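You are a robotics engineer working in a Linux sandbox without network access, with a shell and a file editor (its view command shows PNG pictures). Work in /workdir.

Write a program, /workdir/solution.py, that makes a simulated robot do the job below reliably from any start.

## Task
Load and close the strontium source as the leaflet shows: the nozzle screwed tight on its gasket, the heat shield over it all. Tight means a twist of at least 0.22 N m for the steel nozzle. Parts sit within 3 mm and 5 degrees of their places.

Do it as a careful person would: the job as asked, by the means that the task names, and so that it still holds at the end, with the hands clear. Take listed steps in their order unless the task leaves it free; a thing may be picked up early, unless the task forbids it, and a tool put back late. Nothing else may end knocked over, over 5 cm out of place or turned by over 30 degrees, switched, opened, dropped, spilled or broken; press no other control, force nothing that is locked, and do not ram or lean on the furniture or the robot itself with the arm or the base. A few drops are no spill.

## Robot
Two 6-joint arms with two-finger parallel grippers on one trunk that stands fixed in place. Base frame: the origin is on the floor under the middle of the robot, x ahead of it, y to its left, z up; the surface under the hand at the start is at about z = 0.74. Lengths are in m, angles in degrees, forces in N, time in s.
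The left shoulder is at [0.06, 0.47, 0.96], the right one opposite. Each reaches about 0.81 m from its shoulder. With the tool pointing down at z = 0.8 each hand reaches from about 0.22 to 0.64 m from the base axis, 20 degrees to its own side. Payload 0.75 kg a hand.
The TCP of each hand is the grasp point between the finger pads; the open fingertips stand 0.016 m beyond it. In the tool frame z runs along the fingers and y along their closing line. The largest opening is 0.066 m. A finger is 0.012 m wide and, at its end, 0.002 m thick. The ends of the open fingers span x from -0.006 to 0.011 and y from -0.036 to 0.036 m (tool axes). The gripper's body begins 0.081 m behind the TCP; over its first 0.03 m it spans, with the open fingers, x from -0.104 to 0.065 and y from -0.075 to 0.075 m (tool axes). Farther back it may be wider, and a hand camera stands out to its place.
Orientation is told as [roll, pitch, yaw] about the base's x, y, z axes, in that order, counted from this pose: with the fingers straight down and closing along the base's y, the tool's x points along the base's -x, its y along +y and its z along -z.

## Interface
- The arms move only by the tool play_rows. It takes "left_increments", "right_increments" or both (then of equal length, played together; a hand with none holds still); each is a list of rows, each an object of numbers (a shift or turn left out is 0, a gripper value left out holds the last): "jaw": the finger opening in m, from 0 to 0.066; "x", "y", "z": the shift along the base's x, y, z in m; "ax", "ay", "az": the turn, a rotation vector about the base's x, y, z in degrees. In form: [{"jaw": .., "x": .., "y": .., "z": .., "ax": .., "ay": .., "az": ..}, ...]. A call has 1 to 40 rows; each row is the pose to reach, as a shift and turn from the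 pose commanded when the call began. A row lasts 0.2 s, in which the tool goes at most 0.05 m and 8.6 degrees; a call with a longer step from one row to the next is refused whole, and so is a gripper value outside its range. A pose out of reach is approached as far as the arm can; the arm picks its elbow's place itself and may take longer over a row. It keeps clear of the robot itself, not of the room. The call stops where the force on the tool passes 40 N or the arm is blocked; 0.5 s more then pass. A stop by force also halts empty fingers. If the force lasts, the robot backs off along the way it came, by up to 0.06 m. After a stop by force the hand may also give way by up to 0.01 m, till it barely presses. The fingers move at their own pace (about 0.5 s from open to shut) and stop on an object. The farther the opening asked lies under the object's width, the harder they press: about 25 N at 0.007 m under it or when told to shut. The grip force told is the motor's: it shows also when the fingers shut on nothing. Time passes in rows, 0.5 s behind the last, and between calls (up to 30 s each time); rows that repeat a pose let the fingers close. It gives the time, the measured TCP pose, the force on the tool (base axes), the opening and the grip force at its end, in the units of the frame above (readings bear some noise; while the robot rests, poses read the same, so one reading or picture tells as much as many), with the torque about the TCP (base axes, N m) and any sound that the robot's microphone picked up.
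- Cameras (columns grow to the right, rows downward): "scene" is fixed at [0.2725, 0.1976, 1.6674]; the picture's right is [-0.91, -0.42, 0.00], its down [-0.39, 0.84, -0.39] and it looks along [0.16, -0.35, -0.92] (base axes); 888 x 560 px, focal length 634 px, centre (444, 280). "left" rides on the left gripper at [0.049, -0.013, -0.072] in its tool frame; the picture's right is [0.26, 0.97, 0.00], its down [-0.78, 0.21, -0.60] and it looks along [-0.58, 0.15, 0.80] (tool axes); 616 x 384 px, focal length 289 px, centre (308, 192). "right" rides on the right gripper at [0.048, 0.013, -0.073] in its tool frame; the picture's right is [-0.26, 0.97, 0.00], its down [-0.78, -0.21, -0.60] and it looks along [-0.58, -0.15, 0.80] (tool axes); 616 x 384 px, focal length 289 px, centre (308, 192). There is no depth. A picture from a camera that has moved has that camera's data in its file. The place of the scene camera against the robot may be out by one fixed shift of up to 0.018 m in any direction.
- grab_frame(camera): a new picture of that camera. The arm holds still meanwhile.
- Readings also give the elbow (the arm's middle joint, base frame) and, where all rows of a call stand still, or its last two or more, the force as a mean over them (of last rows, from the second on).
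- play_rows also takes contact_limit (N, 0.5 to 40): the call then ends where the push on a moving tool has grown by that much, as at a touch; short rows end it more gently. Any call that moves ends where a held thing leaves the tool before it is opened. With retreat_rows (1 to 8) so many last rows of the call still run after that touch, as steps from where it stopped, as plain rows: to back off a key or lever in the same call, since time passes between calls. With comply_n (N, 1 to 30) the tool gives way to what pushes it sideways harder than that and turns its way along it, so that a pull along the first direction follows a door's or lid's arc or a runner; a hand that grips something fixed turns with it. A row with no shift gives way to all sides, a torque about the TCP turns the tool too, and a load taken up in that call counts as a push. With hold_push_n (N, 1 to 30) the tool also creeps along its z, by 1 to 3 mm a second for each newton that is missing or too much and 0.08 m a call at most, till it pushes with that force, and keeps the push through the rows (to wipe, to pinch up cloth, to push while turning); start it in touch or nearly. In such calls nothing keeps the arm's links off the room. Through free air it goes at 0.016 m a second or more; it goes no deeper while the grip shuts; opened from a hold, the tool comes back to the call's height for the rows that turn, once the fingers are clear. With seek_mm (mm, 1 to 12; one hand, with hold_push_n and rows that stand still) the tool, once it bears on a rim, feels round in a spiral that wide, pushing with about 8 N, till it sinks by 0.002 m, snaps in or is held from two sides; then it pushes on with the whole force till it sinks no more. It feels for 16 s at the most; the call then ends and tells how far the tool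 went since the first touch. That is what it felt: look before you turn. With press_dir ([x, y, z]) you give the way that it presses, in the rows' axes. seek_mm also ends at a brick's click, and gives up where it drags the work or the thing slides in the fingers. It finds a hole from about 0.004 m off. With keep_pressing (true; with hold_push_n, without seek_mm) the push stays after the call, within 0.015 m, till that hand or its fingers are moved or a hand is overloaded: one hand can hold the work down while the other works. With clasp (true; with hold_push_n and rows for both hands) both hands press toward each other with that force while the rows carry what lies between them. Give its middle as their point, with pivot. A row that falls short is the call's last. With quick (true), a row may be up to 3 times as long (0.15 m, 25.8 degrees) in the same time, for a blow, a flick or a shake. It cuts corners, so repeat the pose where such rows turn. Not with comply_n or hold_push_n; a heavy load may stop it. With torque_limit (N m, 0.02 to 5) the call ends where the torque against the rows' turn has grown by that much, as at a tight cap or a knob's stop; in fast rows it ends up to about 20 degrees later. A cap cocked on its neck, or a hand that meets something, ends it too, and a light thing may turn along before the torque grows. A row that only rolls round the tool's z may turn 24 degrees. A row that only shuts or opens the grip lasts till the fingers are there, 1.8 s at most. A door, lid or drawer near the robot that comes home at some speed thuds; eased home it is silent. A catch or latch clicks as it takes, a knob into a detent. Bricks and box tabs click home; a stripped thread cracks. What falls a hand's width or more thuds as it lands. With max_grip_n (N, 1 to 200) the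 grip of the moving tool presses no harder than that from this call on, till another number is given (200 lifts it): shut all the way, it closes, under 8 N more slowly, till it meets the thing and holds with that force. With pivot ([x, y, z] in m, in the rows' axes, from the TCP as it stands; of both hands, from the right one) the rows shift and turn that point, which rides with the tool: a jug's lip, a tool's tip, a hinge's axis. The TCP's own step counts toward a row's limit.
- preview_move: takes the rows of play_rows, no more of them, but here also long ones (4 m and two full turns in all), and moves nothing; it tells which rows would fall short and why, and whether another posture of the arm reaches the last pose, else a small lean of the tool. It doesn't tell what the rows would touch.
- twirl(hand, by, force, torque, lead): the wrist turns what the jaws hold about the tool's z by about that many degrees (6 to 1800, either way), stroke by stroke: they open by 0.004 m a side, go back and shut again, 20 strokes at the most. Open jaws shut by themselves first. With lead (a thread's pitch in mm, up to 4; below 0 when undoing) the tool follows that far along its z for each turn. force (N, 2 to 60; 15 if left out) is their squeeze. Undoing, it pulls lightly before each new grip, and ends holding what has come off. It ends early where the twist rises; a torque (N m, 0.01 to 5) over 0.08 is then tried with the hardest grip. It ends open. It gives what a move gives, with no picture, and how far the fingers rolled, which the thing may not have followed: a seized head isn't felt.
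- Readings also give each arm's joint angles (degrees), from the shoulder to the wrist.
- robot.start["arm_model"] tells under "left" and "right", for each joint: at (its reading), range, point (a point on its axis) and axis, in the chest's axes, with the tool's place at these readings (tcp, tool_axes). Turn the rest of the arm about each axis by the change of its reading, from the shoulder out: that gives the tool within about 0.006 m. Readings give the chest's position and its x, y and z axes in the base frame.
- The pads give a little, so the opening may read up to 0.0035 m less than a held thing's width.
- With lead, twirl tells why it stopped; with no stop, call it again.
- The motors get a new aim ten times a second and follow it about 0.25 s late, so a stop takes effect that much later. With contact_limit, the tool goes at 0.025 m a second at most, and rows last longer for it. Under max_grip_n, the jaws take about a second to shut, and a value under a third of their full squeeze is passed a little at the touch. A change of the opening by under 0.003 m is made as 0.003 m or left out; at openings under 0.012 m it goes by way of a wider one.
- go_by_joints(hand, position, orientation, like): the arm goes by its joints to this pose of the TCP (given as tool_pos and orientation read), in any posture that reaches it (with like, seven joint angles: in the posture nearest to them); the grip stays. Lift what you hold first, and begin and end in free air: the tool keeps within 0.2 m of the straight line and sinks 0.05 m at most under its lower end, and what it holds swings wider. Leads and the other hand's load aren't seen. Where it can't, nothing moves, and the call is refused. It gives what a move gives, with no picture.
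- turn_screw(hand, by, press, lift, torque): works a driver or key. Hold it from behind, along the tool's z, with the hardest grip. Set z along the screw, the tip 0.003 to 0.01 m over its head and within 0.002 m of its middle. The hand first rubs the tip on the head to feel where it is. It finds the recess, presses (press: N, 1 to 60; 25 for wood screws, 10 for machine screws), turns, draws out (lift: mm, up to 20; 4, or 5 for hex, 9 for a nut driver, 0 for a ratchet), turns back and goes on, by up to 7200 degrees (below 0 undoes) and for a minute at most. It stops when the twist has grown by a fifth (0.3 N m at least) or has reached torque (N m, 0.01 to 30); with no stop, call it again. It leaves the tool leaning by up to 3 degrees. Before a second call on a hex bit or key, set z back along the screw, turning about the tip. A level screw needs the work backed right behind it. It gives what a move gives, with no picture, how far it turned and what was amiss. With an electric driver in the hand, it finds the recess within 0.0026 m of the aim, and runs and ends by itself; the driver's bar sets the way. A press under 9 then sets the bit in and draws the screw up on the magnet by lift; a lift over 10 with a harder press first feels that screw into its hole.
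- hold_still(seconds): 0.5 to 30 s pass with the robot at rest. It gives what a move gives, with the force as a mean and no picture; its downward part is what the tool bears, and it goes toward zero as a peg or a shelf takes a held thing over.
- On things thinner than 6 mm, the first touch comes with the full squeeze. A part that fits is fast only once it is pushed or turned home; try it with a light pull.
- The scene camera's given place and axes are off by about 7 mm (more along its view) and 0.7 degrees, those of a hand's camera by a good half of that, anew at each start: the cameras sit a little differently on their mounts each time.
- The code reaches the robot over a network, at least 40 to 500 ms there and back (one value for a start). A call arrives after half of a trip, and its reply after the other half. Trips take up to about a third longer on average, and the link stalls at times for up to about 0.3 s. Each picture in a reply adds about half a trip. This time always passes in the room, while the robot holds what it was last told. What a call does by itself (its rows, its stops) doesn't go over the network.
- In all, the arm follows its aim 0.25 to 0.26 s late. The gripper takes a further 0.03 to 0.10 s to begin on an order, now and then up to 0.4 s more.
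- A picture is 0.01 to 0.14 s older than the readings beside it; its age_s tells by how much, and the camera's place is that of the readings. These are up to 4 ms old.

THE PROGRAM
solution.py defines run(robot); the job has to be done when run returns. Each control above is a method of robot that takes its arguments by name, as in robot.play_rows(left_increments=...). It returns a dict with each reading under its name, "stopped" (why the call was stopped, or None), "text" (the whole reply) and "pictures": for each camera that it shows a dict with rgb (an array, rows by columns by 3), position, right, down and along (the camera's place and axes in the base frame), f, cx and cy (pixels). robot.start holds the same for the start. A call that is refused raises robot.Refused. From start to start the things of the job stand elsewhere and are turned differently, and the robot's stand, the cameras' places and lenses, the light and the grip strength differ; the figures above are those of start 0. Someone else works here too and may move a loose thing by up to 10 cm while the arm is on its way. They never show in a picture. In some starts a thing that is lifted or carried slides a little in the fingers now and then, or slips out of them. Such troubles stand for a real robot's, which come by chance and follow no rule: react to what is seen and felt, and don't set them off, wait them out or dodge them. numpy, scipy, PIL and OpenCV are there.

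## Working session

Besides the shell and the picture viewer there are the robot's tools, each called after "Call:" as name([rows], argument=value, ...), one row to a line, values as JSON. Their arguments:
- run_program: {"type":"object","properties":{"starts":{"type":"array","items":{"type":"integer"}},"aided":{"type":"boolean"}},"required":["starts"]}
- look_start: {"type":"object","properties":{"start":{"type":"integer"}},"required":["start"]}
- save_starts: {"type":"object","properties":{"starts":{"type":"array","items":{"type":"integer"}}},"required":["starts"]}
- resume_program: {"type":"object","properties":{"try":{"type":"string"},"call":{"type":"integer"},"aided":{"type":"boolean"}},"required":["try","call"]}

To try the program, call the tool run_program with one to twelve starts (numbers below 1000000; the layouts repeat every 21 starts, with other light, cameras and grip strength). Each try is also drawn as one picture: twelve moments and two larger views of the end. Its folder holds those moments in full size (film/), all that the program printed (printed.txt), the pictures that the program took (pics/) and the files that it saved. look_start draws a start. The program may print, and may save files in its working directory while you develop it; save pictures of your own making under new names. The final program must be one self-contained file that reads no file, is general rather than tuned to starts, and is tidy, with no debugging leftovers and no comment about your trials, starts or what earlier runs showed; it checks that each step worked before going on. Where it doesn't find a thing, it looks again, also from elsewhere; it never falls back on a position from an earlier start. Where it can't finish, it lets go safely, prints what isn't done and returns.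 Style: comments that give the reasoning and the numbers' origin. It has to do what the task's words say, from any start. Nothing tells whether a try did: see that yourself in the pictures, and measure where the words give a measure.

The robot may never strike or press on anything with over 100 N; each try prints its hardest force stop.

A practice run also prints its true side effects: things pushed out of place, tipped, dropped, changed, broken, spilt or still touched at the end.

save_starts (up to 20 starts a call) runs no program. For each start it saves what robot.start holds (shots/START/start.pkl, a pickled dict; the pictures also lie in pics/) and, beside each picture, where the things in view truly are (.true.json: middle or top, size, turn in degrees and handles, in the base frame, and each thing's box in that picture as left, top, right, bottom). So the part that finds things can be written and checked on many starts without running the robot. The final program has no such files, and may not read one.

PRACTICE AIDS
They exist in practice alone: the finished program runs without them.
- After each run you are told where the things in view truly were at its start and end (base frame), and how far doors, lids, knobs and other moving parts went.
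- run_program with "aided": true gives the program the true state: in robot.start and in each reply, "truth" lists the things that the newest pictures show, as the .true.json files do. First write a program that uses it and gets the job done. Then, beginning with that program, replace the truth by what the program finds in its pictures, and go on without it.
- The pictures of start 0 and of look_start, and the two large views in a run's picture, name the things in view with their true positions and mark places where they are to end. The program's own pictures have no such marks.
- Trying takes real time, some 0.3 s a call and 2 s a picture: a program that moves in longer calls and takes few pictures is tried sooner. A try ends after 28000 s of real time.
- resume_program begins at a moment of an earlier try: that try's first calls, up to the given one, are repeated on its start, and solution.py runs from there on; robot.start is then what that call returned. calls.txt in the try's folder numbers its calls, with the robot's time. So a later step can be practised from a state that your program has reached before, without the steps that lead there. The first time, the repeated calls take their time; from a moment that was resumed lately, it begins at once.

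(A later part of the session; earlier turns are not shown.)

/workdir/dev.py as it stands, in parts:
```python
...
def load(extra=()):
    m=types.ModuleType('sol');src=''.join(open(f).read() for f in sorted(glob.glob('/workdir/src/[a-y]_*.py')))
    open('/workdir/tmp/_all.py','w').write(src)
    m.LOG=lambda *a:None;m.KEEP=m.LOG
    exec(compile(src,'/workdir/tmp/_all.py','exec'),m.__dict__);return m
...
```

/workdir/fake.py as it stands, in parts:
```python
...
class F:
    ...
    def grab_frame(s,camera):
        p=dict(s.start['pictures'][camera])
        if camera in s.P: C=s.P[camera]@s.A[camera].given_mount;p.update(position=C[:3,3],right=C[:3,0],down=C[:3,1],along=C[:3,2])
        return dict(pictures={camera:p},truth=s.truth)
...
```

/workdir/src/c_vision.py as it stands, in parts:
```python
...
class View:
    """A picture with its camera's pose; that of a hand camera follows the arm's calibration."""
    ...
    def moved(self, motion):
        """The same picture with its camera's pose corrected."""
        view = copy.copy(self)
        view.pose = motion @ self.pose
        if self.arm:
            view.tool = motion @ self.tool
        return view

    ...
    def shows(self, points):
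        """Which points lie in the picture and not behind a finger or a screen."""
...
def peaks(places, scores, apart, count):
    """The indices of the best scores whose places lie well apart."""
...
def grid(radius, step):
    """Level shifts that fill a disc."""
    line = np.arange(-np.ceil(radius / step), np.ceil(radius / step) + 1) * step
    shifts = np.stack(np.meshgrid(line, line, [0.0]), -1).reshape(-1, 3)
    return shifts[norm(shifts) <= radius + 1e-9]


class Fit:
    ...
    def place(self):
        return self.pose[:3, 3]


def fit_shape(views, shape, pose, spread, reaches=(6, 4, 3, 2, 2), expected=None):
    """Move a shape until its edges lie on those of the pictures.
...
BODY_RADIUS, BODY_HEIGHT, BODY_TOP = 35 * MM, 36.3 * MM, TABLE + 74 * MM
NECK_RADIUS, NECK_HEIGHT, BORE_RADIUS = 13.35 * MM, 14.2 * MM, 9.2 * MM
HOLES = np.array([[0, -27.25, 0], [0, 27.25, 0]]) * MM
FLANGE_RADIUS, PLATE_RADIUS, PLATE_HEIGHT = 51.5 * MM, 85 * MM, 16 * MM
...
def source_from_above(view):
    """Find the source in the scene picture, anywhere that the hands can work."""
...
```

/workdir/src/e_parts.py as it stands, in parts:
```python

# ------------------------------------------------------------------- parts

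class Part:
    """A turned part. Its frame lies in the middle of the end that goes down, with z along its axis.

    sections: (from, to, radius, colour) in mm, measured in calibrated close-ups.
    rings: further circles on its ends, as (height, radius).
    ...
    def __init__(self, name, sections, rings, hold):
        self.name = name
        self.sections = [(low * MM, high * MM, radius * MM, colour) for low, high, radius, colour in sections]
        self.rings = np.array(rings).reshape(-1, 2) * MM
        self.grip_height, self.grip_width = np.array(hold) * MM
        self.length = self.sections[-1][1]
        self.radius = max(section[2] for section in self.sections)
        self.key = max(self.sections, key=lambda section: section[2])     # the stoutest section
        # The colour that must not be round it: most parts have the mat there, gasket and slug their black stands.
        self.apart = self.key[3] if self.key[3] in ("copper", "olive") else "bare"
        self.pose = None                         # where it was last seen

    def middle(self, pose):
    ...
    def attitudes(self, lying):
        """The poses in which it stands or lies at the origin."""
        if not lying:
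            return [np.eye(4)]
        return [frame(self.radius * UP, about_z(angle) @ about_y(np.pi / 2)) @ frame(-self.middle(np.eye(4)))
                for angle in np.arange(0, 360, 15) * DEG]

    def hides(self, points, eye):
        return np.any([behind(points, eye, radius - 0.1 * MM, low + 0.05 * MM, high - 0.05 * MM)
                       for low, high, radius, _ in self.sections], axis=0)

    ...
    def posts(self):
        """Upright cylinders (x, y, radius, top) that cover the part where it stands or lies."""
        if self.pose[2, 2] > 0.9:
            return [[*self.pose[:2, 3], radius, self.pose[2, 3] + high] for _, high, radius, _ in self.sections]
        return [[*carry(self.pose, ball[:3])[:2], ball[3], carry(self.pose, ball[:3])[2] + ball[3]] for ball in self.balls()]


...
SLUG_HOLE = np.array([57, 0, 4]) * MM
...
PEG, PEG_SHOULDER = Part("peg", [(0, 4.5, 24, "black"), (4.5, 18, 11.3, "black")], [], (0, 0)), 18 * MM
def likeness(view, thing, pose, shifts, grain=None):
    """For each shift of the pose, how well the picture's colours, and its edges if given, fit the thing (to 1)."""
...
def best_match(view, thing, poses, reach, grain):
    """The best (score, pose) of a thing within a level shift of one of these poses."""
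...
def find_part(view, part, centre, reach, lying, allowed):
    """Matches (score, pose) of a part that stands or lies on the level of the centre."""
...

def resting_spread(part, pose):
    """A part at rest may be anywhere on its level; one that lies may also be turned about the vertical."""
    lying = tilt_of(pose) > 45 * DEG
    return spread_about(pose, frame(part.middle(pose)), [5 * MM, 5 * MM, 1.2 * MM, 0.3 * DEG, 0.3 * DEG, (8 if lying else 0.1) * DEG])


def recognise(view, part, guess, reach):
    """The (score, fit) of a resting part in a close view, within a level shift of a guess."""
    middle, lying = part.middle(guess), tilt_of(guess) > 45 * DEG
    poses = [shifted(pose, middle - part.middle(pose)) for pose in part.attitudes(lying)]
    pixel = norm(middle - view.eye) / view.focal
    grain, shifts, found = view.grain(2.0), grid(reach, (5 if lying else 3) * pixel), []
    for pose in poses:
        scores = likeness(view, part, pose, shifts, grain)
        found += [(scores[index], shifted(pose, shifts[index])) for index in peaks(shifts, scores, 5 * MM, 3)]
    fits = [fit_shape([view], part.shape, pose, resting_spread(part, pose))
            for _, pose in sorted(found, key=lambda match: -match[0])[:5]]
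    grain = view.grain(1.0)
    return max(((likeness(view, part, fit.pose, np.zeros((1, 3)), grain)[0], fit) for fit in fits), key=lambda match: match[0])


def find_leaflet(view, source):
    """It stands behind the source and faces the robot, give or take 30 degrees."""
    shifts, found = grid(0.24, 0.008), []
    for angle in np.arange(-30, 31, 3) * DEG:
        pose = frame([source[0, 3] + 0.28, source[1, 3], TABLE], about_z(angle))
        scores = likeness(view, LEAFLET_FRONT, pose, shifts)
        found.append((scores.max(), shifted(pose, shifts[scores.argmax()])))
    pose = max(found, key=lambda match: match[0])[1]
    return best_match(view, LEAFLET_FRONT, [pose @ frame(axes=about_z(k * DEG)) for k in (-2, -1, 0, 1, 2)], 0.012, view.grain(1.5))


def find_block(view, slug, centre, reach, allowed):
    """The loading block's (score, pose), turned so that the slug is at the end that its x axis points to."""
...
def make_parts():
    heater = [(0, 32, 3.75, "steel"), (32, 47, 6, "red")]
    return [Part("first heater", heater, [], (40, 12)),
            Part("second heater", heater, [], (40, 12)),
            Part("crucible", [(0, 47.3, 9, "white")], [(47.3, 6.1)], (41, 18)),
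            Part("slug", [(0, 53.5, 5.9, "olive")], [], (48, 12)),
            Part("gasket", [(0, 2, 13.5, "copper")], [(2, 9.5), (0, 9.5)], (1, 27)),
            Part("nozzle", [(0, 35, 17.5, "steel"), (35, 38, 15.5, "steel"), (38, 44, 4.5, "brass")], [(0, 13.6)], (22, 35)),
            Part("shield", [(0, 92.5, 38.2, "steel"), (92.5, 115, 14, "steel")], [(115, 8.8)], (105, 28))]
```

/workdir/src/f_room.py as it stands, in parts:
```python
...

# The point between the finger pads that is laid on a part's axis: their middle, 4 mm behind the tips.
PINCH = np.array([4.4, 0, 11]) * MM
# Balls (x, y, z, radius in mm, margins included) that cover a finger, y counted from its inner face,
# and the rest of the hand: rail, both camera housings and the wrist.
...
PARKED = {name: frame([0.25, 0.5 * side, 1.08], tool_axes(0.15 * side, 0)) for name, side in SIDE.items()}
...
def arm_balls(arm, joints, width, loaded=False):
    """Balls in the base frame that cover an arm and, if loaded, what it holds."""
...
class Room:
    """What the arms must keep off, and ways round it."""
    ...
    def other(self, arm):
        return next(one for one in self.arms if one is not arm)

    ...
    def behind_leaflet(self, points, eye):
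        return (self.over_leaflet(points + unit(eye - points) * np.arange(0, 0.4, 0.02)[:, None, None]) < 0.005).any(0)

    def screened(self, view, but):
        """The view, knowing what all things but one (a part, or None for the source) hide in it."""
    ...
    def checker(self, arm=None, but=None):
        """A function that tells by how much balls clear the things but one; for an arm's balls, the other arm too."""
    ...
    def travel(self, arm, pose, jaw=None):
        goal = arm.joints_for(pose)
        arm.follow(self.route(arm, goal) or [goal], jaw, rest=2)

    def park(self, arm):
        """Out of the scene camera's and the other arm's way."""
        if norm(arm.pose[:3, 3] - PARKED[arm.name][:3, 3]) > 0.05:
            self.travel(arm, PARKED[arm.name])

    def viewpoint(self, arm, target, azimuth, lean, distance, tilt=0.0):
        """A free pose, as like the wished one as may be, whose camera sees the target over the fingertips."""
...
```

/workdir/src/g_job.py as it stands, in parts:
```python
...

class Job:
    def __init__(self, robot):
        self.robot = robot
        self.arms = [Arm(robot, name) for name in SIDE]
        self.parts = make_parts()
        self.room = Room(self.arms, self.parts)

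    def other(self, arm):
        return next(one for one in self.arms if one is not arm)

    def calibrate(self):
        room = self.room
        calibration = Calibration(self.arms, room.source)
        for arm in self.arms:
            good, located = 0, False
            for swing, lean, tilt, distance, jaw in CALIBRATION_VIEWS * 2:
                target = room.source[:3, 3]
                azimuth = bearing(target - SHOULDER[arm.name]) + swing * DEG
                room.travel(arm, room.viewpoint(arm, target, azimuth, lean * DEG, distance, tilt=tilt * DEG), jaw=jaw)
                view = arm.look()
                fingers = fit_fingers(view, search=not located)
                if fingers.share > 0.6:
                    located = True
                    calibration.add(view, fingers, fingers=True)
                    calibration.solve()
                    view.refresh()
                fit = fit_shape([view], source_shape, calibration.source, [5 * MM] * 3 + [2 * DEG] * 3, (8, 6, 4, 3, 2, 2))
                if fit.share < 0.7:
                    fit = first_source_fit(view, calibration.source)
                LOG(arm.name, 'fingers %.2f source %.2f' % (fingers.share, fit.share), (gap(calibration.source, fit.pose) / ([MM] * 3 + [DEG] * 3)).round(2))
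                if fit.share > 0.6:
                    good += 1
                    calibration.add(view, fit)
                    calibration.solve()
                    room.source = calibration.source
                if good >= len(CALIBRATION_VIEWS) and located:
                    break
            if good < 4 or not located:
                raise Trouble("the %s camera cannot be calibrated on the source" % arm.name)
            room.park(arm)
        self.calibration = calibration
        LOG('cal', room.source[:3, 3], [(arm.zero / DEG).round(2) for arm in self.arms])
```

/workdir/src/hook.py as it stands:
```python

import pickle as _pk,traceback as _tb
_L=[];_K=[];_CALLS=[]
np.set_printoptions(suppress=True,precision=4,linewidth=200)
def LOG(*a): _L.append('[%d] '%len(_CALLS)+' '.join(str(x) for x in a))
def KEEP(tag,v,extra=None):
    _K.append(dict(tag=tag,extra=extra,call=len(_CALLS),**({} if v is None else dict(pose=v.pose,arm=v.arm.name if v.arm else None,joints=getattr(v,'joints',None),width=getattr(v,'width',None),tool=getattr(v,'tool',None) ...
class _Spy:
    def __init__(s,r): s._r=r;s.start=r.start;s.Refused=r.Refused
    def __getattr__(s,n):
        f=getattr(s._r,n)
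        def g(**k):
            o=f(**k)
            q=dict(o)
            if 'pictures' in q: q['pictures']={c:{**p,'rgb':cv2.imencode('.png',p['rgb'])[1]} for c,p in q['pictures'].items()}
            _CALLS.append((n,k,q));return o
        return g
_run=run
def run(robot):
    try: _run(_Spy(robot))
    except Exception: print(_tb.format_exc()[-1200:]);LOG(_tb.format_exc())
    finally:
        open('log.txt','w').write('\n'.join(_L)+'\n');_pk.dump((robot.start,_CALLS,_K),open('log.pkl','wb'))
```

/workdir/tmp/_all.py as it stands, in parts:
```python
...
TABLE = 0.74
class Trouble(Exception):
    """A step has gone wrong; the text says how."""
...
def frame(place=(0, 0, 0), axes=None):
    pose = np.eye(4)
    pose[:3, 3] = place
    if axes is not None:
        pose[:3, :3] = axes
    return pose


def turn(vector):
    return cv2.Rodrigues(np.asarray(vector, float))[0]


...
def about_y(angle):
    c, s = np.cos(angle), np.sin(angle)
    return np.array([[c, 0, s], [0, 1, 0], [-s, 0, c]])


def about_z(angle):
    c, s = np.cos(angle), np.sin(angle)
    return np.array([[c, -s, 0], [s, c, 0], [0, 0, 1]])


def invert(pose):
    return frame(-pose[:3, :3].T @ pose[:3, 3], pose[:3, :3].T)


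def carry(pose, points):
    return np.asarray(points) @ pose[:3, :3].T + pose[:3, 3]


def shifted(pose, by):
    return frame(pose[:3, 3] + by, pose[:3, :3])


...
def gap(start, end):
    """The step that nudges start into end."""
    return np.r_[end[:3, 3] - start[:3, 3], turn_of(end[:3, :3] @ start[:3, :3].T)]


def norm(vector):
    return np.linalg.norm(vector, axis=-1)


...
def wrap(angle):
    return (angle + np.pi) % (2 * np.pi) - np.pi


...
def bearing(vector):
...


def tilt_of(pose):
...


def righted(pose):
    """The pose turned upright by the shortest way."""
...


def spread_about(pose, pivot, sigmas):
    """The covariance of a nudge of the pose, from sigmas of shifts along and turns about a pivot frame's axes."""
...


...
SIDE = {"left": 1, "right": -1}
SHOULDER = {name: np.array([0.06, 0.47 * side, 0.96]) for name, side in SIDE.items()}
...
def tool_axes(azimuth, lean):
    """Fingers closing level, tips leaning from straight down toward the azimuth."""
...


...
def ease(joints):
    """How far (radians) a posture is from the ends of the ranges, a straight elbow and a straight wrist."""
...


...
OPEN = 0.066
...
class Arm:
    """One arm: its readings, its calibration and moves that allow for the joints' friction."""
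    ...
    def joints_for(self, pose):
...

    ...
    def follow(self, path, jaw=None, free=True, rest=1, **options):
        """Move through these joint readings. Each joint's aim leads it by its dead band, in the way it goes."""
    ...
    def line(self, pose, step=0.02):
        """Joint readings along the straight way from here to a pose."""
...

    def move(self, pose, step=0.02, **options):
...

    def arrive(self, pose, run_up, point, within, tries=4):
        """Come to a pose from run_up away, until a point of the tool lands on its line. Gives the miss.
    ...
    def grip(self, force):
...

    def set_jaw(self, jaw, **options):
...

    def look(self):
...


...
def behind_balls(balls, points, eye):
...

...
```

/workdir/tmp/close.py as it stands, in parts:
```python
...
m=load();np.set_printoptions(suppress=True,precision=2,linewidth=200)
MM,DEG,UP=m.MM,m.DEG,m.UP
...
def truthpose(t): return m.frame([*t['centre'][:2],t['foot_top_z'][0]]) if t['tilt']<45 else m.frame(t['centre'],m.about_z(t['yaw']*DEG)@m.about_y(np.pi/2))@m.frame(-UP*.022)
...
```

```bash
cd /workdir; python3 - <<'E'
s=open('src/e_parts.py').read()
a=s.index("def recognise(");b=s.index("def find_leaflet(")
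s=s[:a]+'''def best_fit(views, part, poses, shifts, spread):
    """The best (score, fit) of a part in close views, starting from these poses and shifts.

    spread: a function that gives the covariance of a pose. The score is the mean of the likeness and the
    fit's share: over 0.5 for the part itself, under 0.45 for anything else.
    """
    grains, found = [view.grain(2.0) for view in views], []
    for pose in poses:
        scores = sum(likeness(view, part, pose, shifts, grain) for view, grain in zip(views, grains))
        found += [(scores[index], shifted(pose, shifts[index])) for index in peaks(shifts, scores, 4 * MM, 4)]
    fits = [fit_shape(views, part.shape, pose, spread(pose)) for _, pose in sorted(found, key=lambda match: -match[0])[:8]]
    scores = [(fit.share + np.mean([likeness(view, part, fit.pose, np.zeros((1, 3)), grain) for view, grain in zip(views, grains)])) / 2
              for fit in fits]
    return max(zip(scores, fits), key=lambda match: match[0])


def fit_resting(views, part, guess, reach):
    """The (score, fit) of a part that rests within a level shift of a guess."""
    middle, lying = part.middle(guess), tilt_of(guess) > 45 * DEG
    poses = [shifted(pose, middle - part.middle(pose)) for pose in part.attitudes(lying)]
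    sigmas = [5 * MM, 5 * MM, 1.2 * MM, 0.3 * DEG, 0.3 * DEG, (8 if lying else 0.1) * DEG]
    pixel = norm(middle - views[-1].eye) / views[-1].focal
    return best_fit(views, part, poses, grid(reach, (5 if lying else 3) * pixel),
                    lambda pose: spread_about(pose, frame(part.middle(pose)), sigmas))


def fit_held(views, part, tool, hold):
    """The (score, fit) of a part in the fingers: it may slide along their faces and swing about their closing line."""
    pinch = tool @ frame(PINCH)
    poses = [pinch @ frame(axes=about_y(swing)) @ frame(-PINCH) @ hold for swing in np.arange(-24, 25, 3) * DEG]
    shifts = grid(10 * MM, 1.2 * MM)[:, [0, 2, 1]] @ tool[:3, :3].T
    sigmas = [4 * MM, 0.8 * MM, 4 * MM, 2 * DEG, 6 * DEG, 2 * DEG]
    return best_fit(views, part, poses, shifts, lambda pose: spread_about(pose, pinch, sigmas))


'''+s[b:]
a=s.index("def resting_spread(");b=s.index("def best_fit(")
s=s[:a]+s[b:]
s=s.replace('''Part("slug", [(0, 53.5, 5.9, "olive")], [], (48, 12))''','''Part("slug", [(0, 53.2, 5.9, "olive")], [(54.2, 4.9)], (48, 12))''')
s=s.replace('''[(0, 13.6)], (22, 35))''','''[(0, 13.6), (10, 17.5)], (24, 35))''')
s=s.replace('''(1, 27))''','''(2, 27))''').replace("(105, 28))","(103, 28))")
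s=s.replace('''# ------------------------------------------------------------------- parts
''','''# ------------------------------------------------------------------- parts

# The point between the finger pads that is laid on a part's axis: their middle, 4 mm behind the tips.
PINCH = np.array([4.4, 0, 11]) * MM

''')
s=s.replace('''    def hides(self, points, eye):''','''    def hold(self, lean):
        """Its pose in the tool frame when the fingers take it at this lean from its axis."""
        return invert(frame(self.grip_height * UP, tool_axes(0, lean)) @ frame(-PINCH))

    def hides(self, points, eye):''')
open('src/e_parts.py','w').write(s)
s=open('src/f_room.py').read()
s=s.replace('''# The point between the finger pads that is laid on a part's axis: their middle, 4 mm behind the tips.
PINCH = np.array([4.4, 0, 11]) * MM
''','')
open('src/f_room.py','w').write(s)
E
cat > src/g_plan.py <<'E'


# The fingers open by this much more than a part's width to take it, and to let it go.
TAKING_ROOM, LEAVING_ROOM = 14 * MM, 7 * MM
# The hand comes and goes along its fingers by this much, and lifts a part by as much.
BACK_OFF = 45 * MM


class Seat:
    """Where a part goes. Heights are those of its lower end: seated, where the close fit begins (gate),
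    and where it clears all that stands on the source (clear)."""

    def __init__(self, place, gate, clear):
        self.place, self.gate, self.clear = np.array(place), gate, clear

    def at(self, height):
        return np.r_[self.place[:2], height]


def backed(tool, by=BACK_OFF):
    return shifted(tool, -by * tool[:3, 2])


def awkwardness(arm, tools):
    """What it costs to bring the tool to these poses: about 1 for a posture that is just comfortable."""
    costs = []
    for tool in tools:
        joints = arm.joints_for(tool)
        if ease(joints) < 1 * DEG:
            return np.inf
        costs.append((max(0, 25 * DEG - ease(joints)) / (10 * DEG)) ** 2 + (joints[3] / (70 * DEG)) ** 2 + (joints[5] / (90 * DEG)) ** 2)
    return max(costs)


def tightness(arm, clearance, tools, widths):
    """What it costs that the hand comes near to things."""
    least = min(clearance(arm_balls(arm, arm.joints_for(tool), width)) for tool in tools for width in widths)
    return np.inf if least < 0 else (max(0, 6 * MM - least) / (2.5 * MM)) ** 2


def cheapest(options, extra):
    """The least (cost, option), where each (cost, option) gets an extra cost that is slow to work out."""
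    best = (np.inf, None)
    for cost, option in sorted(options, key=lambda pair: pair[0]):
        if cost >= best[0]:
            break
        best = min(best, (cost + extra(option), option), key=lambda pair: pair[0])
    return best


def spun_tools(pose, hold):
    """The tool's poses all round a part's axis."""
    return [pose @ frame(axes=about_z(spin)) @ invert(hold) for spin in np.arange(0, 360, 7.5) * DEG]


def plan_taking(room, arm, part, hold):
    """The (cost, tool pose) for taking a part from where it rests."""
    clearance, width = room.checker(), part.grip_width + TAKING_ROOM
    options = [(awkwardness(arm, [tool, backed(tool), shifted(tool, BACK_OFF * UP)]), tool) for tool in spun_tools(part.pose, hold)]
    return cheapest(options, lambda tool: tightness(arm, clearance, [tool, backed(tool, 0.02), backed(tool)], [width]))


def plan_seating(room, arm, part, hold, seat):
    """The (cost, tool pose) for letting a part go at its seat, or a little over it where the fingers have no room."""
    clearance, options = room.checker(but=part), []
    for tool in spun_tools(frame(seat.place), hold):
        cost = awkwardness(arm, [tool, shifted(tool, (seat.clear + 0.025 - seat.place[2]) * UP), backed(tool)])
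        options += [(cost + (drop / (5 * MM)) ** 2, shifted(tool, drop * UP)) for drop in np.array([0, 2, 4, 6, 9, 12, 16]) * MM
                    if drop <= max(4 * MM, (seat.gate - seat.place[2]) / 2)]
    widths = [part.grip_width, part.grip_width + LEAVING_ROOM]
    return cheapest(options, lambda tool: tightness(arm, clearance, [tool, backed(tool, 0.02)], widths))


def plan_grasp(room, part, seat, arms):
    """The (arm, tool pose, hold) that serves best both where the part rests and at its seat."""
    def cost_of(option):
        arm, lean = option
        taking = plan_taking(room, arm, part, part.hold(lean))[0]
        return taking if np.isinf(taking) else taking + plan_seating(room, arm, part, part.hold(lean), seat)[0]

    # At a lean of 15 degrees the hand's own camera sees both the part's lower end and its seat.
    options = [(((lean - 15 * DEG) / (25 * DEG)) ** 2, (arm, lean)) for arm in arms for lean in np.arange(-90, 106, 7.5) * DEG]
    cost, option = cheapest(options, cost_of)
    if option is None:
        raise Trouble("no hand can bring the %s to its seat" % part.name)
    arm, lean = option
    LOG('   plan', part.name, arm.name, round(lean / DEG), 'cost %.1f' % cost)
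    return arm, plan_taking(room, arm, part, part.hold(lean))[1], part.hold(lean)
E
git mv 2>/dev/null; mv src/g_job.py src/h_job.py
python3 - <<'E'
s=open('/workdir/src/h_job.py').read()
a=s.index("class Job:");b=s.index("    def calibrate(self):")
head,cal=s[:a],s[b:]
cal=cal.replace("        self.calibration = calibration\n","")
new=head+'''class Job:
    def __init__(self, robot):
        self.robot = robot
        self.arms = [Arm(robot, name) for name in SIDE]
        self.parts = make_parts()
        self.crucible, self.slug, self.gasket, self.nozzle, self.shield = self.parts[2:]
        self.room = Room(self.arms, self.parts)
        self.scene_error = np.zeros(3)           # from where the scene camera puts things to where they are
        self.seated = []

    # ---- finding things

    def scene(self):
        for arm in self.arms:
            self.room.park(arm)
        return View(self.robot.grab_frame(camera="scene")["pictures"]["scene"]).moved(frame(self.scene_error))

    def begin(self):
        """Find source, leaflet and parts, and calibrate the arms."""
        room = self.room
        for arm in self.arms:
            # The hands start high over the table, and the way to their parking places leads up and back.
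            goal = arm.joints_for(PARKED[arm.name])
            arm.follow(list(np.linspace(arm.joints, goal, int(np.abs(goal - arm.joints).max() / (6 * DEG)) + 2)[1:]), rest=2)
        for _ in range(3):
            view = self.scene()
            room.source, score = source_from_above(view)
            if score > 0.4:
                break
        room.leaflet = find_leaflet(view, room.source)[1]
        self.survey(view)
        from_above = room.source[:3, 3]
        self.calibrate()
        self.scene_error = (room.source[:3, 3] - from_above) * [1, 1, 0]
        room.leaflet = shifted(room.leaflet, self.scene_error)
        for part in self.parts:
            part.pose = None
        LOG('scene error', self.scene_error / MM)

    def search(self, view, part):
        """Matches (score, pose), best first, of a loose part anywhere on this job's mat."""
        room, centre = self.room, np.r_[self.room.source[:2, 3], TABLE]
        view, others = room.screened(view, part), [one for one in self.parts if one is not part and one.pose is not None]

        def allowed(places):
            x, y, _ = (places - centre).T
            on_mat = (x > -0.25) & (y > -0.34) & (y < 0.38) & (np.hypot(x, y) > FLANGE_RADIUS)
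            return on_mat & view.shows(places) & ~room.behind_leaflet(places, view.eye)

        if part is self.slug and not part.handled:
            score, block = find_block(view, part, centre, 0.45, allowed)
            if block is None:
                return []
            room.stands[part] = [[*carry(block, [x, 0, 0])[:2], 24 * MM, TABLE + 22 * MM] for x in np.linspace(-60, 60, 6) * MM]
            return [(score, block @ frame(SLUG_HOLE))]
        # At first the nozzle lies, the gasket is on its peg and the rest stand; later they may have fallen.
        rests = [(PEG_SHOULDER if part is self.gasket else 0, part is self.nozzle)]
        if part.handled:
            rests += [(0, False)] if part in (self.gasket, self.nozzle) else [(0, True)]
        matches = [match for height, lying in rests for match in find_part(view, part, centre + height * UP, 0.45, lying, allowed)
                   if all(norm(part.middle(match[1]) - one.middle(one.pose)) > 0.9 * (part.radius + one.radius) for one in others)]
        return sorted(matches, key=lambda match: -match[0])

    def survey(self, view):
        """Bring the loose parts' places up to date from a scene picture, beginning with those easiest to tell."""
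        grain, lost = view.grain(1.0), []
        for part in [self.shield, self.gasket, *self.parts[:2], self.slug, self.crucible, self.nozzle]:
            if part not in self.seated and (part.pose is None or best_match(view, part, [part.pose], 0.01, grain)[0] < 0.6 * part.score):
                part.pose = None
                lost.append(part)
        for part in lost:
            matches = [pose for score, pose in self.search(view, part) if score > 0.15
                       and all(norm(pose[:3, 3] - place) > 0.02 for place in part.not_at)]
            if matches:
                self.note(part, matches[0])
                part.score = best_match(view, part, [part.pose], 0.01, grain)[0]
                LOG('   survey', part.name, (part.pose[:3, 3] / MM).round(), 'tilt %d score %.2f' % (tilt_of(part.pose) / DEG, part.score))

    def note(self, part, pose):
        part.pose = pose
        if part is self.gasket and pose[2, 3] > TABLE + PEG_SHOULDER / 2 and part not in self.seated:
            PEG.pose = frame([*pose[:2, 3], TABLE])
            self.room.stands[part] = PEG.posts()

'''+cal+'''
    def anchored(self, view, part):
        """A hand camera's view for measuring a part, with the last fraction of a millimetre taken from the source."""
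        source = self.room.source
        fit = fit_shape([self.room.screened(view, None)], source_shape, source,
                        spread_about(source, frame(view.eye), [0.7 * MM] * 3 + [0.25 * DEG] * 3), (4, 3, 2, 2))
        LOG('      anchor', view.arm.name, 'share %.2f n %d' % (fit.share, fit.count), (gap(source, fit.pose) / ([MM] * 3 + [DEG] * 3)).round(2))
        if fit.share > 0.5 and fit.count > 40:
            view = view.moved(source @ invert(fit.pose))
        return self.room.screened(view, part)

    # ---- taking a part

    def sight(self, arm, part, views, reach):
        """Look at a resting part once more and fit it in all these views."""
        views.append(self.room.screened(arm.look(), part))
        score, fit = fit_resting(views[-1:], part, part.pose, reach)
        KEEP('sight', views[-1], (part.name, fit.pose))
        LOG('   sight', part.name, 'score %.2f share %.2f' % (score, fit.share), (gap(part.pose, fit.pose)[:3] / MM).round(1))
        if score < 0.42:
            part.not_at.append(part.pose[:3, 3])
            part.pose = None
            raise Trouble("the %s is not where it was seen" % part.name)
        if len(views) > 1:
            if norm(part.middle(fit.pose) - part.middle(part.pose)) > 6 * MM:
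                del views[:-1]                   # it has been moved since the earlier views
            score, fit = fit_resting(views, part, fit.pose, 4 * MM)
            LOG('     both score %.2f share %.2f' % (score, fit.share), (fit.place / MM).round(1))
        self.note(part, fit.pose)

    def take(self, part, seat):
        """Pick a part up, after a look from the side and one along the way in. Gives the arm that holds it."""
        room, views = self.room, []
        arm, tool, hold = plan_grasp(room, part, seat, self.arms)
        middle = part.middle(part.pose)
        outward = bearing(middle - SHOULDER[arm.name])
        facing = bearing(np.cross(tool[:3, 1], UP))
        across = min((facing + side * 65 * DEG + flip for side in (-1, 1) for flip in (0, np.pi)), key=lambda az: abs(wrap(az - outward)))
        room.travel(arm, room.viewpoint(arm, middle, across, 15 * DEG, 0.15 + 2 * part.radius), jaw=OPEN)
        self.sight(arm, part, views, 0.03)
        for _ in range(3):
            before = part.pose
            arm, tool, hold = plan_grasp(room, part, seat, self.arms)
            room.park(room.other(arm))
            room.travel(arm, backed(tool), jaw=OPEN)
            self.sight(arm, part, views, 0.02)
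            if norm(part.middle(before) - part.middle(part.pose)) < 5 * MM and before[:3, 2] @ part.pose[:3, 2] > 0.98:
                break
        else:
            raise Trouble("the %s does not keep its place" % part.name)
        # The same grasp on the part as it was last measured.
        swing = turn(np.cross(before[:3, 2], part.pose[:3, 2]))
        tool = frame(part.pose[:3, 3], swing) @ frame(-before[:3, 3]) @ tool
        arm.move(backed(tool, 0.025), 0.008, jaw=part.grip_width + TAKING_ROOM)
        arm.move(tool, 0.004, rest=2)
        LOG('   at grasp', (tool[:3, :3].T @ gap(tool, arm.pose)[:3] / MM).round(1), (gap(tool, arm.pose)[3:] / DEG).round(1))
        part.handled, part.not_at = True, []
        arm.grip(part.grip_force)
        LOG('   gripped', arm.width, arm.squeeze)
        arm.part, arm.hold, part.pose = part, hold, None
        self.check_grip(arm)
        arm.move(shifted(arm.pose, 0.02 * UP), 0.004, free=False, rest=0)
        arm.move(shifted(arm.pose, (BACK_OFF - 0.02) * UP), 0.008)
        self.check_grip(arm)
        return arm

    @staticmethod
    def check_grip(arm):
        # The pads give, so the opening reads up to 3.5 mm less than the part's width.
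        if not -5 * MM < arm.width - arm.part.grip_width < 2.5 * MM:
            raise Trouble("the %s is not in the fingers" % arm.part.name)

    # ---- seating a part

    def measure(self, arm):
        """Where the held part is, seen by its own hand's camera and by the other hand's from the side."""
        part = arm.part
        self.check_grip(arm)
        views = [self.anchored(one.look(), part) for one in (self.room.other(arm), arm)]
        score, fit = fit_held(views, part, arm.pose, arm.hold)
        for view in views:
            KEEP('held', view, (part.name, fit.pose))
        LOG('   held score %.2f share %.2f n %d' % (score, fit.share, fit.count), 'moved', (arm.pose[:3, :3].T @ gap(arm.pose @ arm.hold, fit.pose)[:3] / MM).round(2),
            (arm.pose[:3, :3].T @ gap(arm.pose @ arm.hold, fit.pose)[3:] / DEG).round(1), 'force', arm.force)
        if score > 0.35:
            arm.hold = invert(arm.pose) @ fit.pose
        return arm.pose @ arm.hold

    def observe(self, arm, seat):
        """Bring the other hand's camera to where it sees the seat from the side."""
        observer, target = self.room.other(arm), seat.at(seat.gate)
        outward, facing = bearing(target - SHOULDER[observer.name]), bearing(np.cross(arm.pose[:3, 1], UP))
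        across = min((facing + 90 * DEG, facing - 90 * DEG), key=lambda az: abs(wrap(az - outward)))
        azimuth = outward + np.clip(wrap(across - outward), -25 * DEG, 25 * DEG)
        self.room.travel(observer, self.room.viewpoint(observer, target, azimuth, 40 * DEG, 0.15 + 1.5 * arm.part.radius), jaw=OPEN)

    def insert(self, arm, seat):
        room, part = self.room, arm.part
        tool = plan_seating(room, arm, part, arm.hold, seat)[1]
        release = (tool @ arm.hold)[2, 3]
        room.travel(arm, shifted(tool, (seat.clear + 0.025 - release) * UP))
        self.observe(arm, seat)
        for attempt in range(12):
            pose = self.measure(arm)
            off, over = norm(pose[:2, 3] - seat.place[:2]), pose[2, 3] - seat.gate
            LOG('   off', ((pose[:2, 3] - seat.place[:2]) / MM).round(2), 'over %.1f tilt %.1f' % (over / MM, tilt_of(pose) / DEG))
            if over < -min(3 * MM, seat.gate - release - 1.5 * MM) and off < 2 * MM:
                break
            if 0.5 * MM < over < 5 * MM and off < (0.4 + 0.05 * attempt) * MM and tilt_of(pose) < 2 * DEG:
                arm.move(shifted(arm.pose, -min(over + 9 * MM, pose[2, 3] - release + 2 * MM) * UP), 1.2 * MM, free=False, rest=2)
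                continue
            if over < 0.5 * MM:
                arm.move(shifted(arm.pose, (8 * MM - over) * UP), 3 * MM, free=False)
            aim = frame(seat.at(seat.gate + 2.5 * MM), righted(pose)[:3, :3]) @ invert(arm.hold)
            arm.arrive(aim, 0.012 * UP, arm.hold[:3, 3], 0.3 * MM)
        else:
            raise Trouble("the %s does not go in" % part.name)
        if pose[2, 3] > release + 1 * MM:
            arm.move(frame(seat.at(release), righted(pose)[:3, :3]) @ invert(arm.hold), 2.5 * MM, free=False, rest=2)
        LOG('   down', (((arm.pose @ arm.hold)[:3, 3] - seat.at(release)) / MM).round(1), 'release %.1f' % ((release - seat.place[2]) / MM), arm.force)
        self.let_go(arm)

    def let_go(self, arm):
        part = arm.part
        part.pose, arm.part = arm.pose @ arm.hold, None
        arm.set_jaw(part.grip_width + LEAVING_ROOM)
        arm.move(backed(arm.pose), 0.006, free=False)

    def verify(self, observer, part, seat):
        """Whether the part sits at its seat."""
        view = self.anchored(observer.look(), part)
        score, fit = best_fit([view], part, [frame(seat.place)], np.outer(np.arange(-15, 30) * MM, UP),
                              lambda pose: spread_about(pose, frame(seat.at(seat.gate)), [0.5 * MM, 0.5 * MM, 3 * MM, 2 * DEG, 2 * DEG, 0.1 * DEG]))
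        KEEP('seated', view, (part.name, fit.pose))
        LOG('   verify score %.2f share %.2f' % (score, fit.share), ((fit.place - seat.place) / MM).round(1), 'tilt %.1f' % (tilt_of(fit.pose) / DEG))
        part.pose = fit.pose
        return True

    def seat_of(self, part):
        source = self.room.source
        top, neck = source[2, 3], source[2, 3] + NECK_HEIGHT
        if part in self.parts[:2]:
            return Seat(carry(source, HOLES[self.parts.index(part)] - 32 * MM * UP), top, neck)
        clear = max([neck] + [one.pose[2, 3] + one.length for one in self.seated])
        crucible = self.crucible.pose[2, 3] if self.crucible in self.seated else top - 28 * MM
        height, gate = {self.crucible: (crucible, neck), self.slug: (crucible + 3 * MM, crucible + self.crucible.length),
                        self.gasket: (neck, clear), self.nozzle: (neck - 4 * MM, neck + 2 * MM),
                        self.shield: (top - BODY_HEIGHT, top + 21 * MM)}[part]
        return Seat([*source[:2, 3], height], gate, clear)

    def install(self, part):
        LOG('==', part.name)
        KEEP('state', None, SNAP(self))
        seat = self.seat_of(part)
        for _ in range(3):
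            self.survey(self.scene())
            try:
                if part.pose is None:
                    raise Trouble("the %s is not to be seen" % part.name)
                arm = self.take(part, seat)
                break
            except Trouble as trouble:
                LOG('TROUBLE', trouble)
                if any(arm.part for arm in self.arms):
                    raise
        self.insert(arm, seat)
        self.verify(self.room.other(arm), part, seat)
        self.seated.append(part)
'''
open('/workdir/src/h_job.py','w').write(new)
s=open('/workdir/src/e_parts.py').read()
s=s.replace('''        self.pose = None                         # where it was last seen
''','''        self.grip_force = 25 if self.radius > 15 * MM else 15
        self.pose = None                         # where it was last seen at rest
        self.score = 0                           # how well the scene camera made it out there
        self.not_at = []                         # places where a close look did not find it
        self.handled = False
''')
open('/workdir/src/e_parts.py','w').write(s)
s=open('/workdir/src/hook.py').read()
s=s.replace("class _Spy:",'''def SNAP(J):
    return _pk.dumps(dict(arms=[dict({k:v for k,v in vars(a).items() if k in('zero','aim','jaw','mount','given_mount','hold')},fr=vars(a.friction),part=a.part and a.part.name) for a in J.arms],
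      parts=[{k:v for k,v in vars(p).items() if k in('pose','score','not_at','handled')} for p in J.parts],source=J.room.source,leaflet=J.room.leaflet,stands={p.name:v for p,v in J.room.stands.items()},err=J.scene_error,seated=[p.name for p in J.seated]))
class _Spy:''')
open('/workdir/src/hook.py','w').write(s)
s=open('/workdir/dev.py').read()
s=s.replace("m.KEEP=m.LOG","m.KEEP=m.LOG;m.SNAP=m.LOG")
open('/workdir/dev.py','w').write(s)
E
cat > src/z_main.py <<'E'


def run(robot):
    job = Job(robot)
    job.begin()
    for part in job.parts[:6]:
        job.install(part)
E
cat > tmp/plans.py <<'E'
import sys,json; sys.path.insert(0,'/workdir/tmp')
from close import *
SY=[-.085,-.022,.165,-.034,.058,-.072,-.085,.166,-.09,.11,.08,.016,.055,.028,-.088,.06,.06,-.023,.116,-.032,.06]
def world(i):
    s=pickle.load(open(f'/workdir/shots/{i}/start.pkl','rb'));r=types.SimpleNamespace(start=s);J=m.Job(r);room=J.room
    T={}
    for c in ('scene','left','right'):
        for t in json.load(open(f'/workdir/shots/{i}/pics/000_{c}.true.json'))['things']:
            if 'centre' in t:T[(t['name'],tuple(t['centre']))]=t
    T=list(T.values());room.source=m.frame([.52 if i%21==18 else .47,SY[i%21],m.BODY_TOP])
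    lf=next((t for t in T if 'leaflet' in t['name']),None)
    room.leaflet=m.frame([*lf['centre'][:2],m.TABLE],m.about_z((lf['yaw']+90)*DEG)) if lf else m.find_leaflet(m.View(s['pictures']['scene']),room.source)[1]
    for p in J.parts:
        t=next((t for t in T if t['name'].endswith(p.name.split()[-1])),None)
        if t is None: continue
        T.remove(t);J.note(p,truthpose(t) if t['tilt']<45 else m.frame(t['centre'],m.about_z((t['yaw']+180)*DEG)@m.about_y(np.pi/2))@m.frame(-UP*.019))
    b=next((t for t in T if 'block' in t['name']),None)
    if b: B=m.frame([*b['centre'][:2],m.TABLE],m.about_z(b['yaw']*DEG));room.stands[J.slug]=[[*m.carry(B,[x,0,0])[:2],.024,m.TABLE+.022] for x in np.linspace(-.06,.06,6)]
    return J
if __name__=='__main__':
  for i in range(int(sys.argv[1]),21,2):
    J=world(i);out=[];m.LOG=lambda *a:out.append('%s %s%d %s'%(a[1].split()[0][:4],a[2][0],a[3],a[4][5:]));t0=time.time()
    for p in J.parts:
        seat=J.seat_of(p)
        if p.pose is not None:
            try: m.plan_grasp(J.room,p,seat,J.arms)
            except m.Trouble: out.append(p.name+' NONE')
        p.pose=m.frame(seat.place);J.seated.append(p)
    print(i,' | '.join(out),'%.0fs'%(time.time()-t0))
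E
(python3 tmp/plans.py 0 > tmp/o1.txt 2>&1 & python3 tmp/plans.py 1 > tmp/o2.txt 2>&1; wait); cat tmp/o1.txt tmp/o2.txt
```

```text
0 firs r38 5.2 | seco r15 1.3 | cruc r7 5.3 | slug l38 6.4 | gask r7 3.0 | nozz r-75 16.2 | shie r38 3.5 7s
2 firs l22 1.9 | seco l7 0.7 | cruc l30 8.6 | slug l7 1.9 | gask l0 2.8 | nozz l45 5.3 | shie r60 12.9 8s
4 firs l15 2.1 | seco l7 0.8 | cruc l22 7.4 | slug l15 2.2 | gask r30 7.4 | nozz r60 7.7 | shie r38 3.9 6s
6 firs r22 1.2 | seco r30 4.9 | cruc l38 10.1 | slug r22 3.3 | gask r7 3.0 | nozz r82 17.8 | shie r15 0.3 6s
8 firs r38 7.7 | seco l30 4.3 | cruc r22 8.6 | slug r30 8.2 | gask r7 3.4 | nozz r68 8.6 | shie r15 0.3 7s
10 firs l15 1.7 | seco l7 0.6 | cruc l22 7.4 | slug l7 2.0 | gask l22 4.5 | nozz r45 4.6 | shie r45 5.1 7s
12 firs l15 1.8 | seco l7 0.8 | cruc l22 7.7 | slug l15 2.4 | gask l22 4.3 | nozz l45 11.9 | shie r38 3.7 8s
14 firs r38 8.1 | seco r22 2.8 | cruc r15 5.9 | slug l38 6.6 | gask r7 3.1 | nozz r45 6.8 | shie r15 0.3 8s
16 firs l15 2.5 | seco l22 1.4 | cruc l22 6.7 | slug l15 2.1 | gask r30 7.4 | nozz l45 4.8 | shie r38 3.2 5s
18 firs l15 1.9 | seco l7 0.9 | cruc l30 9.5 | slug l15 2.3 | gask l38 12.2 | nozz l45 5.2 | shie l45 8.0 5s
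20 firs r30 2.7 | seco l7 0.7 | cruc l30 7.9 | slug l7 2.3 | gask l15 3.3 | nozz r52 5.5 | shie r38 2.9 7s
1 firs r15 1.1 | seco l22 2.0 | cruc l22 8.6 | slug l22 3.5 | gask r15 4.8 | nozz r82 15.7 | shie r22 2.0 6s
3 firs l30 6.7 | seco l22 1.7 | cruc l30 7.8 | slug r22 3.6 | gask r15 4.0 | nozzle NONE | shie r22 0.6 6s
5 firs r0 9.7 | seco l30 3.1 | cruc l38 10.2 | slug l38 5.8 | gask r7 3.6 | nozz r68 11.2 | shie r15 0.4 6s
7 firs l22 2.0 | seco l7 0.8 | cruc l7 5.8 | slug l0 2.0 | gask l22 7.1 | nozzle NONE | shie l7 0.2 7s
9 firs l7 1.9 | seco l7 0.7 | cruc l0 5.2 | slug l7 1.9 | gask l22 4.3 | nozz r90 21.8 | shie l38 5.5 7s
11 firs r22 1.7 | seco l15 1.0 | cruc l22 6.4 | slug l15 3.3 | gask l22 5.6 | nozz l98 24.8 | shie r30 1.5 7s
13 firs l22 3.3 | seco r38 7.7 | cruc l15 6.2 | slug l30 4.5 | gask r22 5.6 | nozz l82 13.1 | shie l30 1.1 6s
15 firs l38 7.0 | seco l15 0.8 | cruc l7 5.8 | slug l15 2.2 | gask l22 4.6 | nozz r45 4.3 | shie r38 3.8 7s
17 firs l30 6.3 | seco r22 3.8 | cruc l22 7.9 | slug l22 4.1 | gask r15 4.4 | nozz r52 9.0 | shie l38 4.1 6s
19 firs l30 6.6 | seco l30 2.8 | cruc r15 7.2 | slug l30 4.8 | gask r15 4.1 | nozz r68 9.5 | shie r22 0.6 6s
```

```bash
cd /workdir; cat > tmp/surv.py <<'E'
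import sys,json; sys.path.insert(0,'/workdir/tmp')
from close import *
R={}
for i in range(int(sys.argv[1]),40,2):
    s=pickle.load(open(f'shots/{i}/start.pkl','rb'));v=m.View(s['pictures']['scene']);J=m.Job(types.SimpleNamespace(start=s));room=J.room
    T=[t for t in json.load(open(f'shots/{i}/pics/000_scene.true.json'))['things'] if 'centre' in t]
    room.source,sc=m.source_from_above(v)
    if sc<.5: continue
    room.leaflet=m.find_leaflet(v,room.source)[1];t0=time.time();J.survey(v);out=[]
    B=np.vstack([m.arm_balls(a,a.joints,.066) for a in J.arms]);B[:,3]+=.01
    for p in J.parts:
        ts=[t for t in T if t['name'].endswith(p.name.split()[-1])];vis=[t for t in ts if not m.behind_balls(B,np.array([t['centre']]),v.eye)[0]]
        d=min([m.norm((np.array(t['centre'])-m.carry(p.pose,p.length/2*UP))[:2]) for t in ts],default=9) if p.pose is not None else 9
        fl=''
        if p is J.nozzle and d<.035: fl='a%d'%(m.wrap(m.bearing(p.pose[:3,2])-ts[0]['yaw']*DEG)/DEG)
        out.append('%s %s'%(p.name[:3],('%.2f%s'%(p.score,fl) if d<.035 else ('WRONG%.2f'%p.score if p.pose is not None else 'MISS')+('' if len(vis)>=1+('heater' in p.name) else '(hid)'))))
    print(i,' | '.join(out),'%.1fs'%(time.time()-t0))
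E
(python3 tmp/surv.py 0 > tmp/o1.txt 2>&1 & python3 tmp/surv.py 1 > tmp/o2.txt 2>&1; wait); cat tmp/o1.txt tmp/o2.txt
```

```text
0 fir 0.74 | sec 0.53 | cru MISS(hid) | slu 0.40 | gas 0.79 | noz 0.46a-171 | shi WRONG0.20 9.2s
2 fir 0.52 | sec 0.44 | cru 0.64 | slu 0.53 | gas 0.56 | noz 0.41a174 | shi 0.60 8.7s
4 fir 0.75 | sec 0.72 | cru 0.75 | slu 0.44 | gas 0.81 | noz 0.43a176 | shi WRONG0.22(hid) 8.8s
6 fir 0.44 | sec MISS(hid) | cru 0.78 | slu 0.52 | gas 0.84 | noz WRONG0.17(hid) | shi 0.53 8.7s
8 fir 0.65 | sec MISS(hid) | cru WRONG0.22 | slu 0.58 | gas 0.86 | noz 0.42a7 | shi 0.77 9.0s
10 fir 0.65 | sec 0.62 | cru 0.84 | slu 0.38 | gas 0.14 | noz 0.55a-174 | shi 0.49 8.6s
12 fir 0.72 | sec MISS | cru 0.52 | slu WRONG0.19(hid) | gas 0.82 | noz 0.42a-173 | shi WRONG0.26(hid) 8.6s
14 fir 0.43 | sec MISS(hid) | cru WRONG0.35(hid) | slu WRONG0.01(hid) | gas 0.84 | noz WRONG0.18(hid) | shi WRONG0.33(hid) 7.8s
16 fir 0.57 | sec 0.44 | cru 0.82 | slu 0.44 | gas 0.81 | noz 0.42a-167 | shi 0.64 8.8s
18 fir 0.82 | sec 0.74 | cru 0.87 | slu WRONG0.01(hid) | gas 0.83 | noz 0.55a176 | shi 0.52 8.1s
20 fir 0.54 | sec 0.48 | cru WRONG0.22(hid) | slu 0.48 | gas 0.83 | noz WRONG0.17 | shi 0.53 8.4s
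22 fir 0.55 | sec MISS(hid) | cru WRONG0.25(hid) | slu 0.26 | gas 0.56 | noz 0.43a-2 | shi 0.62 8.0s
24 fir 0.62 | sec 0.60 | cru 0.75 | slu 0.67 | gas WRONG0.16(hid) | noz 0.27a-149 | shi 0.66 8.4s
26 fir 0.60 | sec MISS(hid) | cru WRONG0.24(hid) | slu 0.53 | gas 0.83 | noz WRONG0.20 | shi WRONG0.34(hid) 7.9s
28 fir 0.63 | sec 0.63 | cru MISS | slu WRONG0.10 | gas 0.77 | noz WRONG0.42 | shi 0.56 9.1s
30 fir 0.57 | sec 0.55 | cru MISS | slu 0.39 | gas WRONG0.16 | noz WRONG0.38(hid) | shi 0.22 9.3s
32 fir 0.48 | sec 0.21 | cru WRONG0.16 | slu 0.49 | gas 0.84 | noz 0.28a-179 | shi 0.56 8.0s
34 fir 0.56 | sec MISS(hid) | cru WRONG0.17(hid) | slu 0.63 | gas 0.83 | noz WRONG0.18 | shi WRONG0.25(hid) 8.9s
36 fir 0.60 | sec 0.40 | cru WRONG0.16(hid) | slu 0.67 | gas 0.84 | noz 0.52a173 | shi 0.25 7.3s
38 fir 0.44 | sec MISS(hid) | cru 0.76 | slu WRONG0.00(hid) | gas 0.86 | noz WRONG0.14(hid) | shi 0.73 7.3s
3 fir 0.53 | sec 0.53 | cru 0.82 | slu WRONG-0.04(hid) | gas 0.77 | noz 0.34a-29 | shi 0.77 8.3s
5 fir 0.43 | sec MISS(hid) | cru WRONG0.30(hid) | slu 0.64 | gas 0.83 | noz 0.46a-6 | shi 0.77 8.0s
7 fir 0.54 | sec 0.52 | cru 0.74 | slu WRONG0.17(hid) | gas 0.72 | noz 0.50a-176 | shi 0.66 8.3s
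9 fir 0.63 | sec MISS(hid) | cru 0.66 | slu 0.55 | gas 0.84 | noz WRONG0.21(hid) | shi 0.37 8.6s
11 fir 0.67 | sec 0.57 | cru WRONG0.25 | slu WRONG0.09(hid) | gas 0.83 | noz 0.48a-179 | shi 0.67 9.4s
13 fir 0.47 | sec MISS(hid) | cru WRONG0.20(hid) | slu 0.34 | gas 0.81 | noz 0.36a-92 | shi WRONG0.17(hid) 8.1s
15 fir 0.59 | sec 0.57 | cru 0.86 | slu 0.41 | gas WRONG0.09(hid) | noz 0.48a173 | shi 0.74 8.7s
17 fir 0.45 | sec MISS(hid) | cru 0.80 | slu 0.49 | gas 0.59 | noz WRONG0.21(hid) | shi 0.67 8.0s
19 fir 0.63 | sec 0.55 | cru WRONG0.31 | slu WRONG0.22(hid) | gas 0.81 | noz 0.36a-8 | shi 0.79 8.0s
21 fir 0.85 | sec 0.56 | cru MISS(hid) | slu 0.56 | gas 0.81 | noz 0.37a-171 | shi WRONG0.21 8.0s
23 fir 0.47 | sec 0.47 | cru 0.71 | slu 0.42 | gas 0.83 | noz 0.40a-5 | shi 0.52 8.4s
25 fir 0.67 | sec 0.64 | cru 0.78 | slu WRONG0.05 | gas WRONG0.05(hid) | noz WRONG0.21(hid) | shi WRONG0.22 7.7s
27 fir 0.48 | sec 0.36 | cru WRONG0.39(hid) | slu WRONG0.11(hid) | gas 0.78 | noz 0.43a-1 | shi WRONG0.24(hid) 8.1s
29 fir 0.59 | sec 0.52 | cru MISS | slu 0.37 | gas 0.84 | noz 0.41a7 | shi 0.58 8.6s
31 fir 0.56 | sec 0.53 | cru 0.77 | slu 0.42 | gas 0.35 | noz 0.55a-174 | shi 0.41 9.3s
33 fir 0.61 | sec MISS | cru WRONG0.27 | slu WRONG0.12(hid) | gas 0.74 | noz 0.40a-173 | shi WRONG0.28(hid) 9.7s
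37 fir 0.69 | sec 0.39 | cru 0.79 | slu WRONG0.05(hid) | gas 0.58 | noz 0.47a176 | shi 0.59 8.1s
39 fir 0.59 | sec MISS(hid) | cru 0.88 | slu 0.43 | gas 0.87 | noz WRONG0.17(hid) | shi 0.78 8.4s
```

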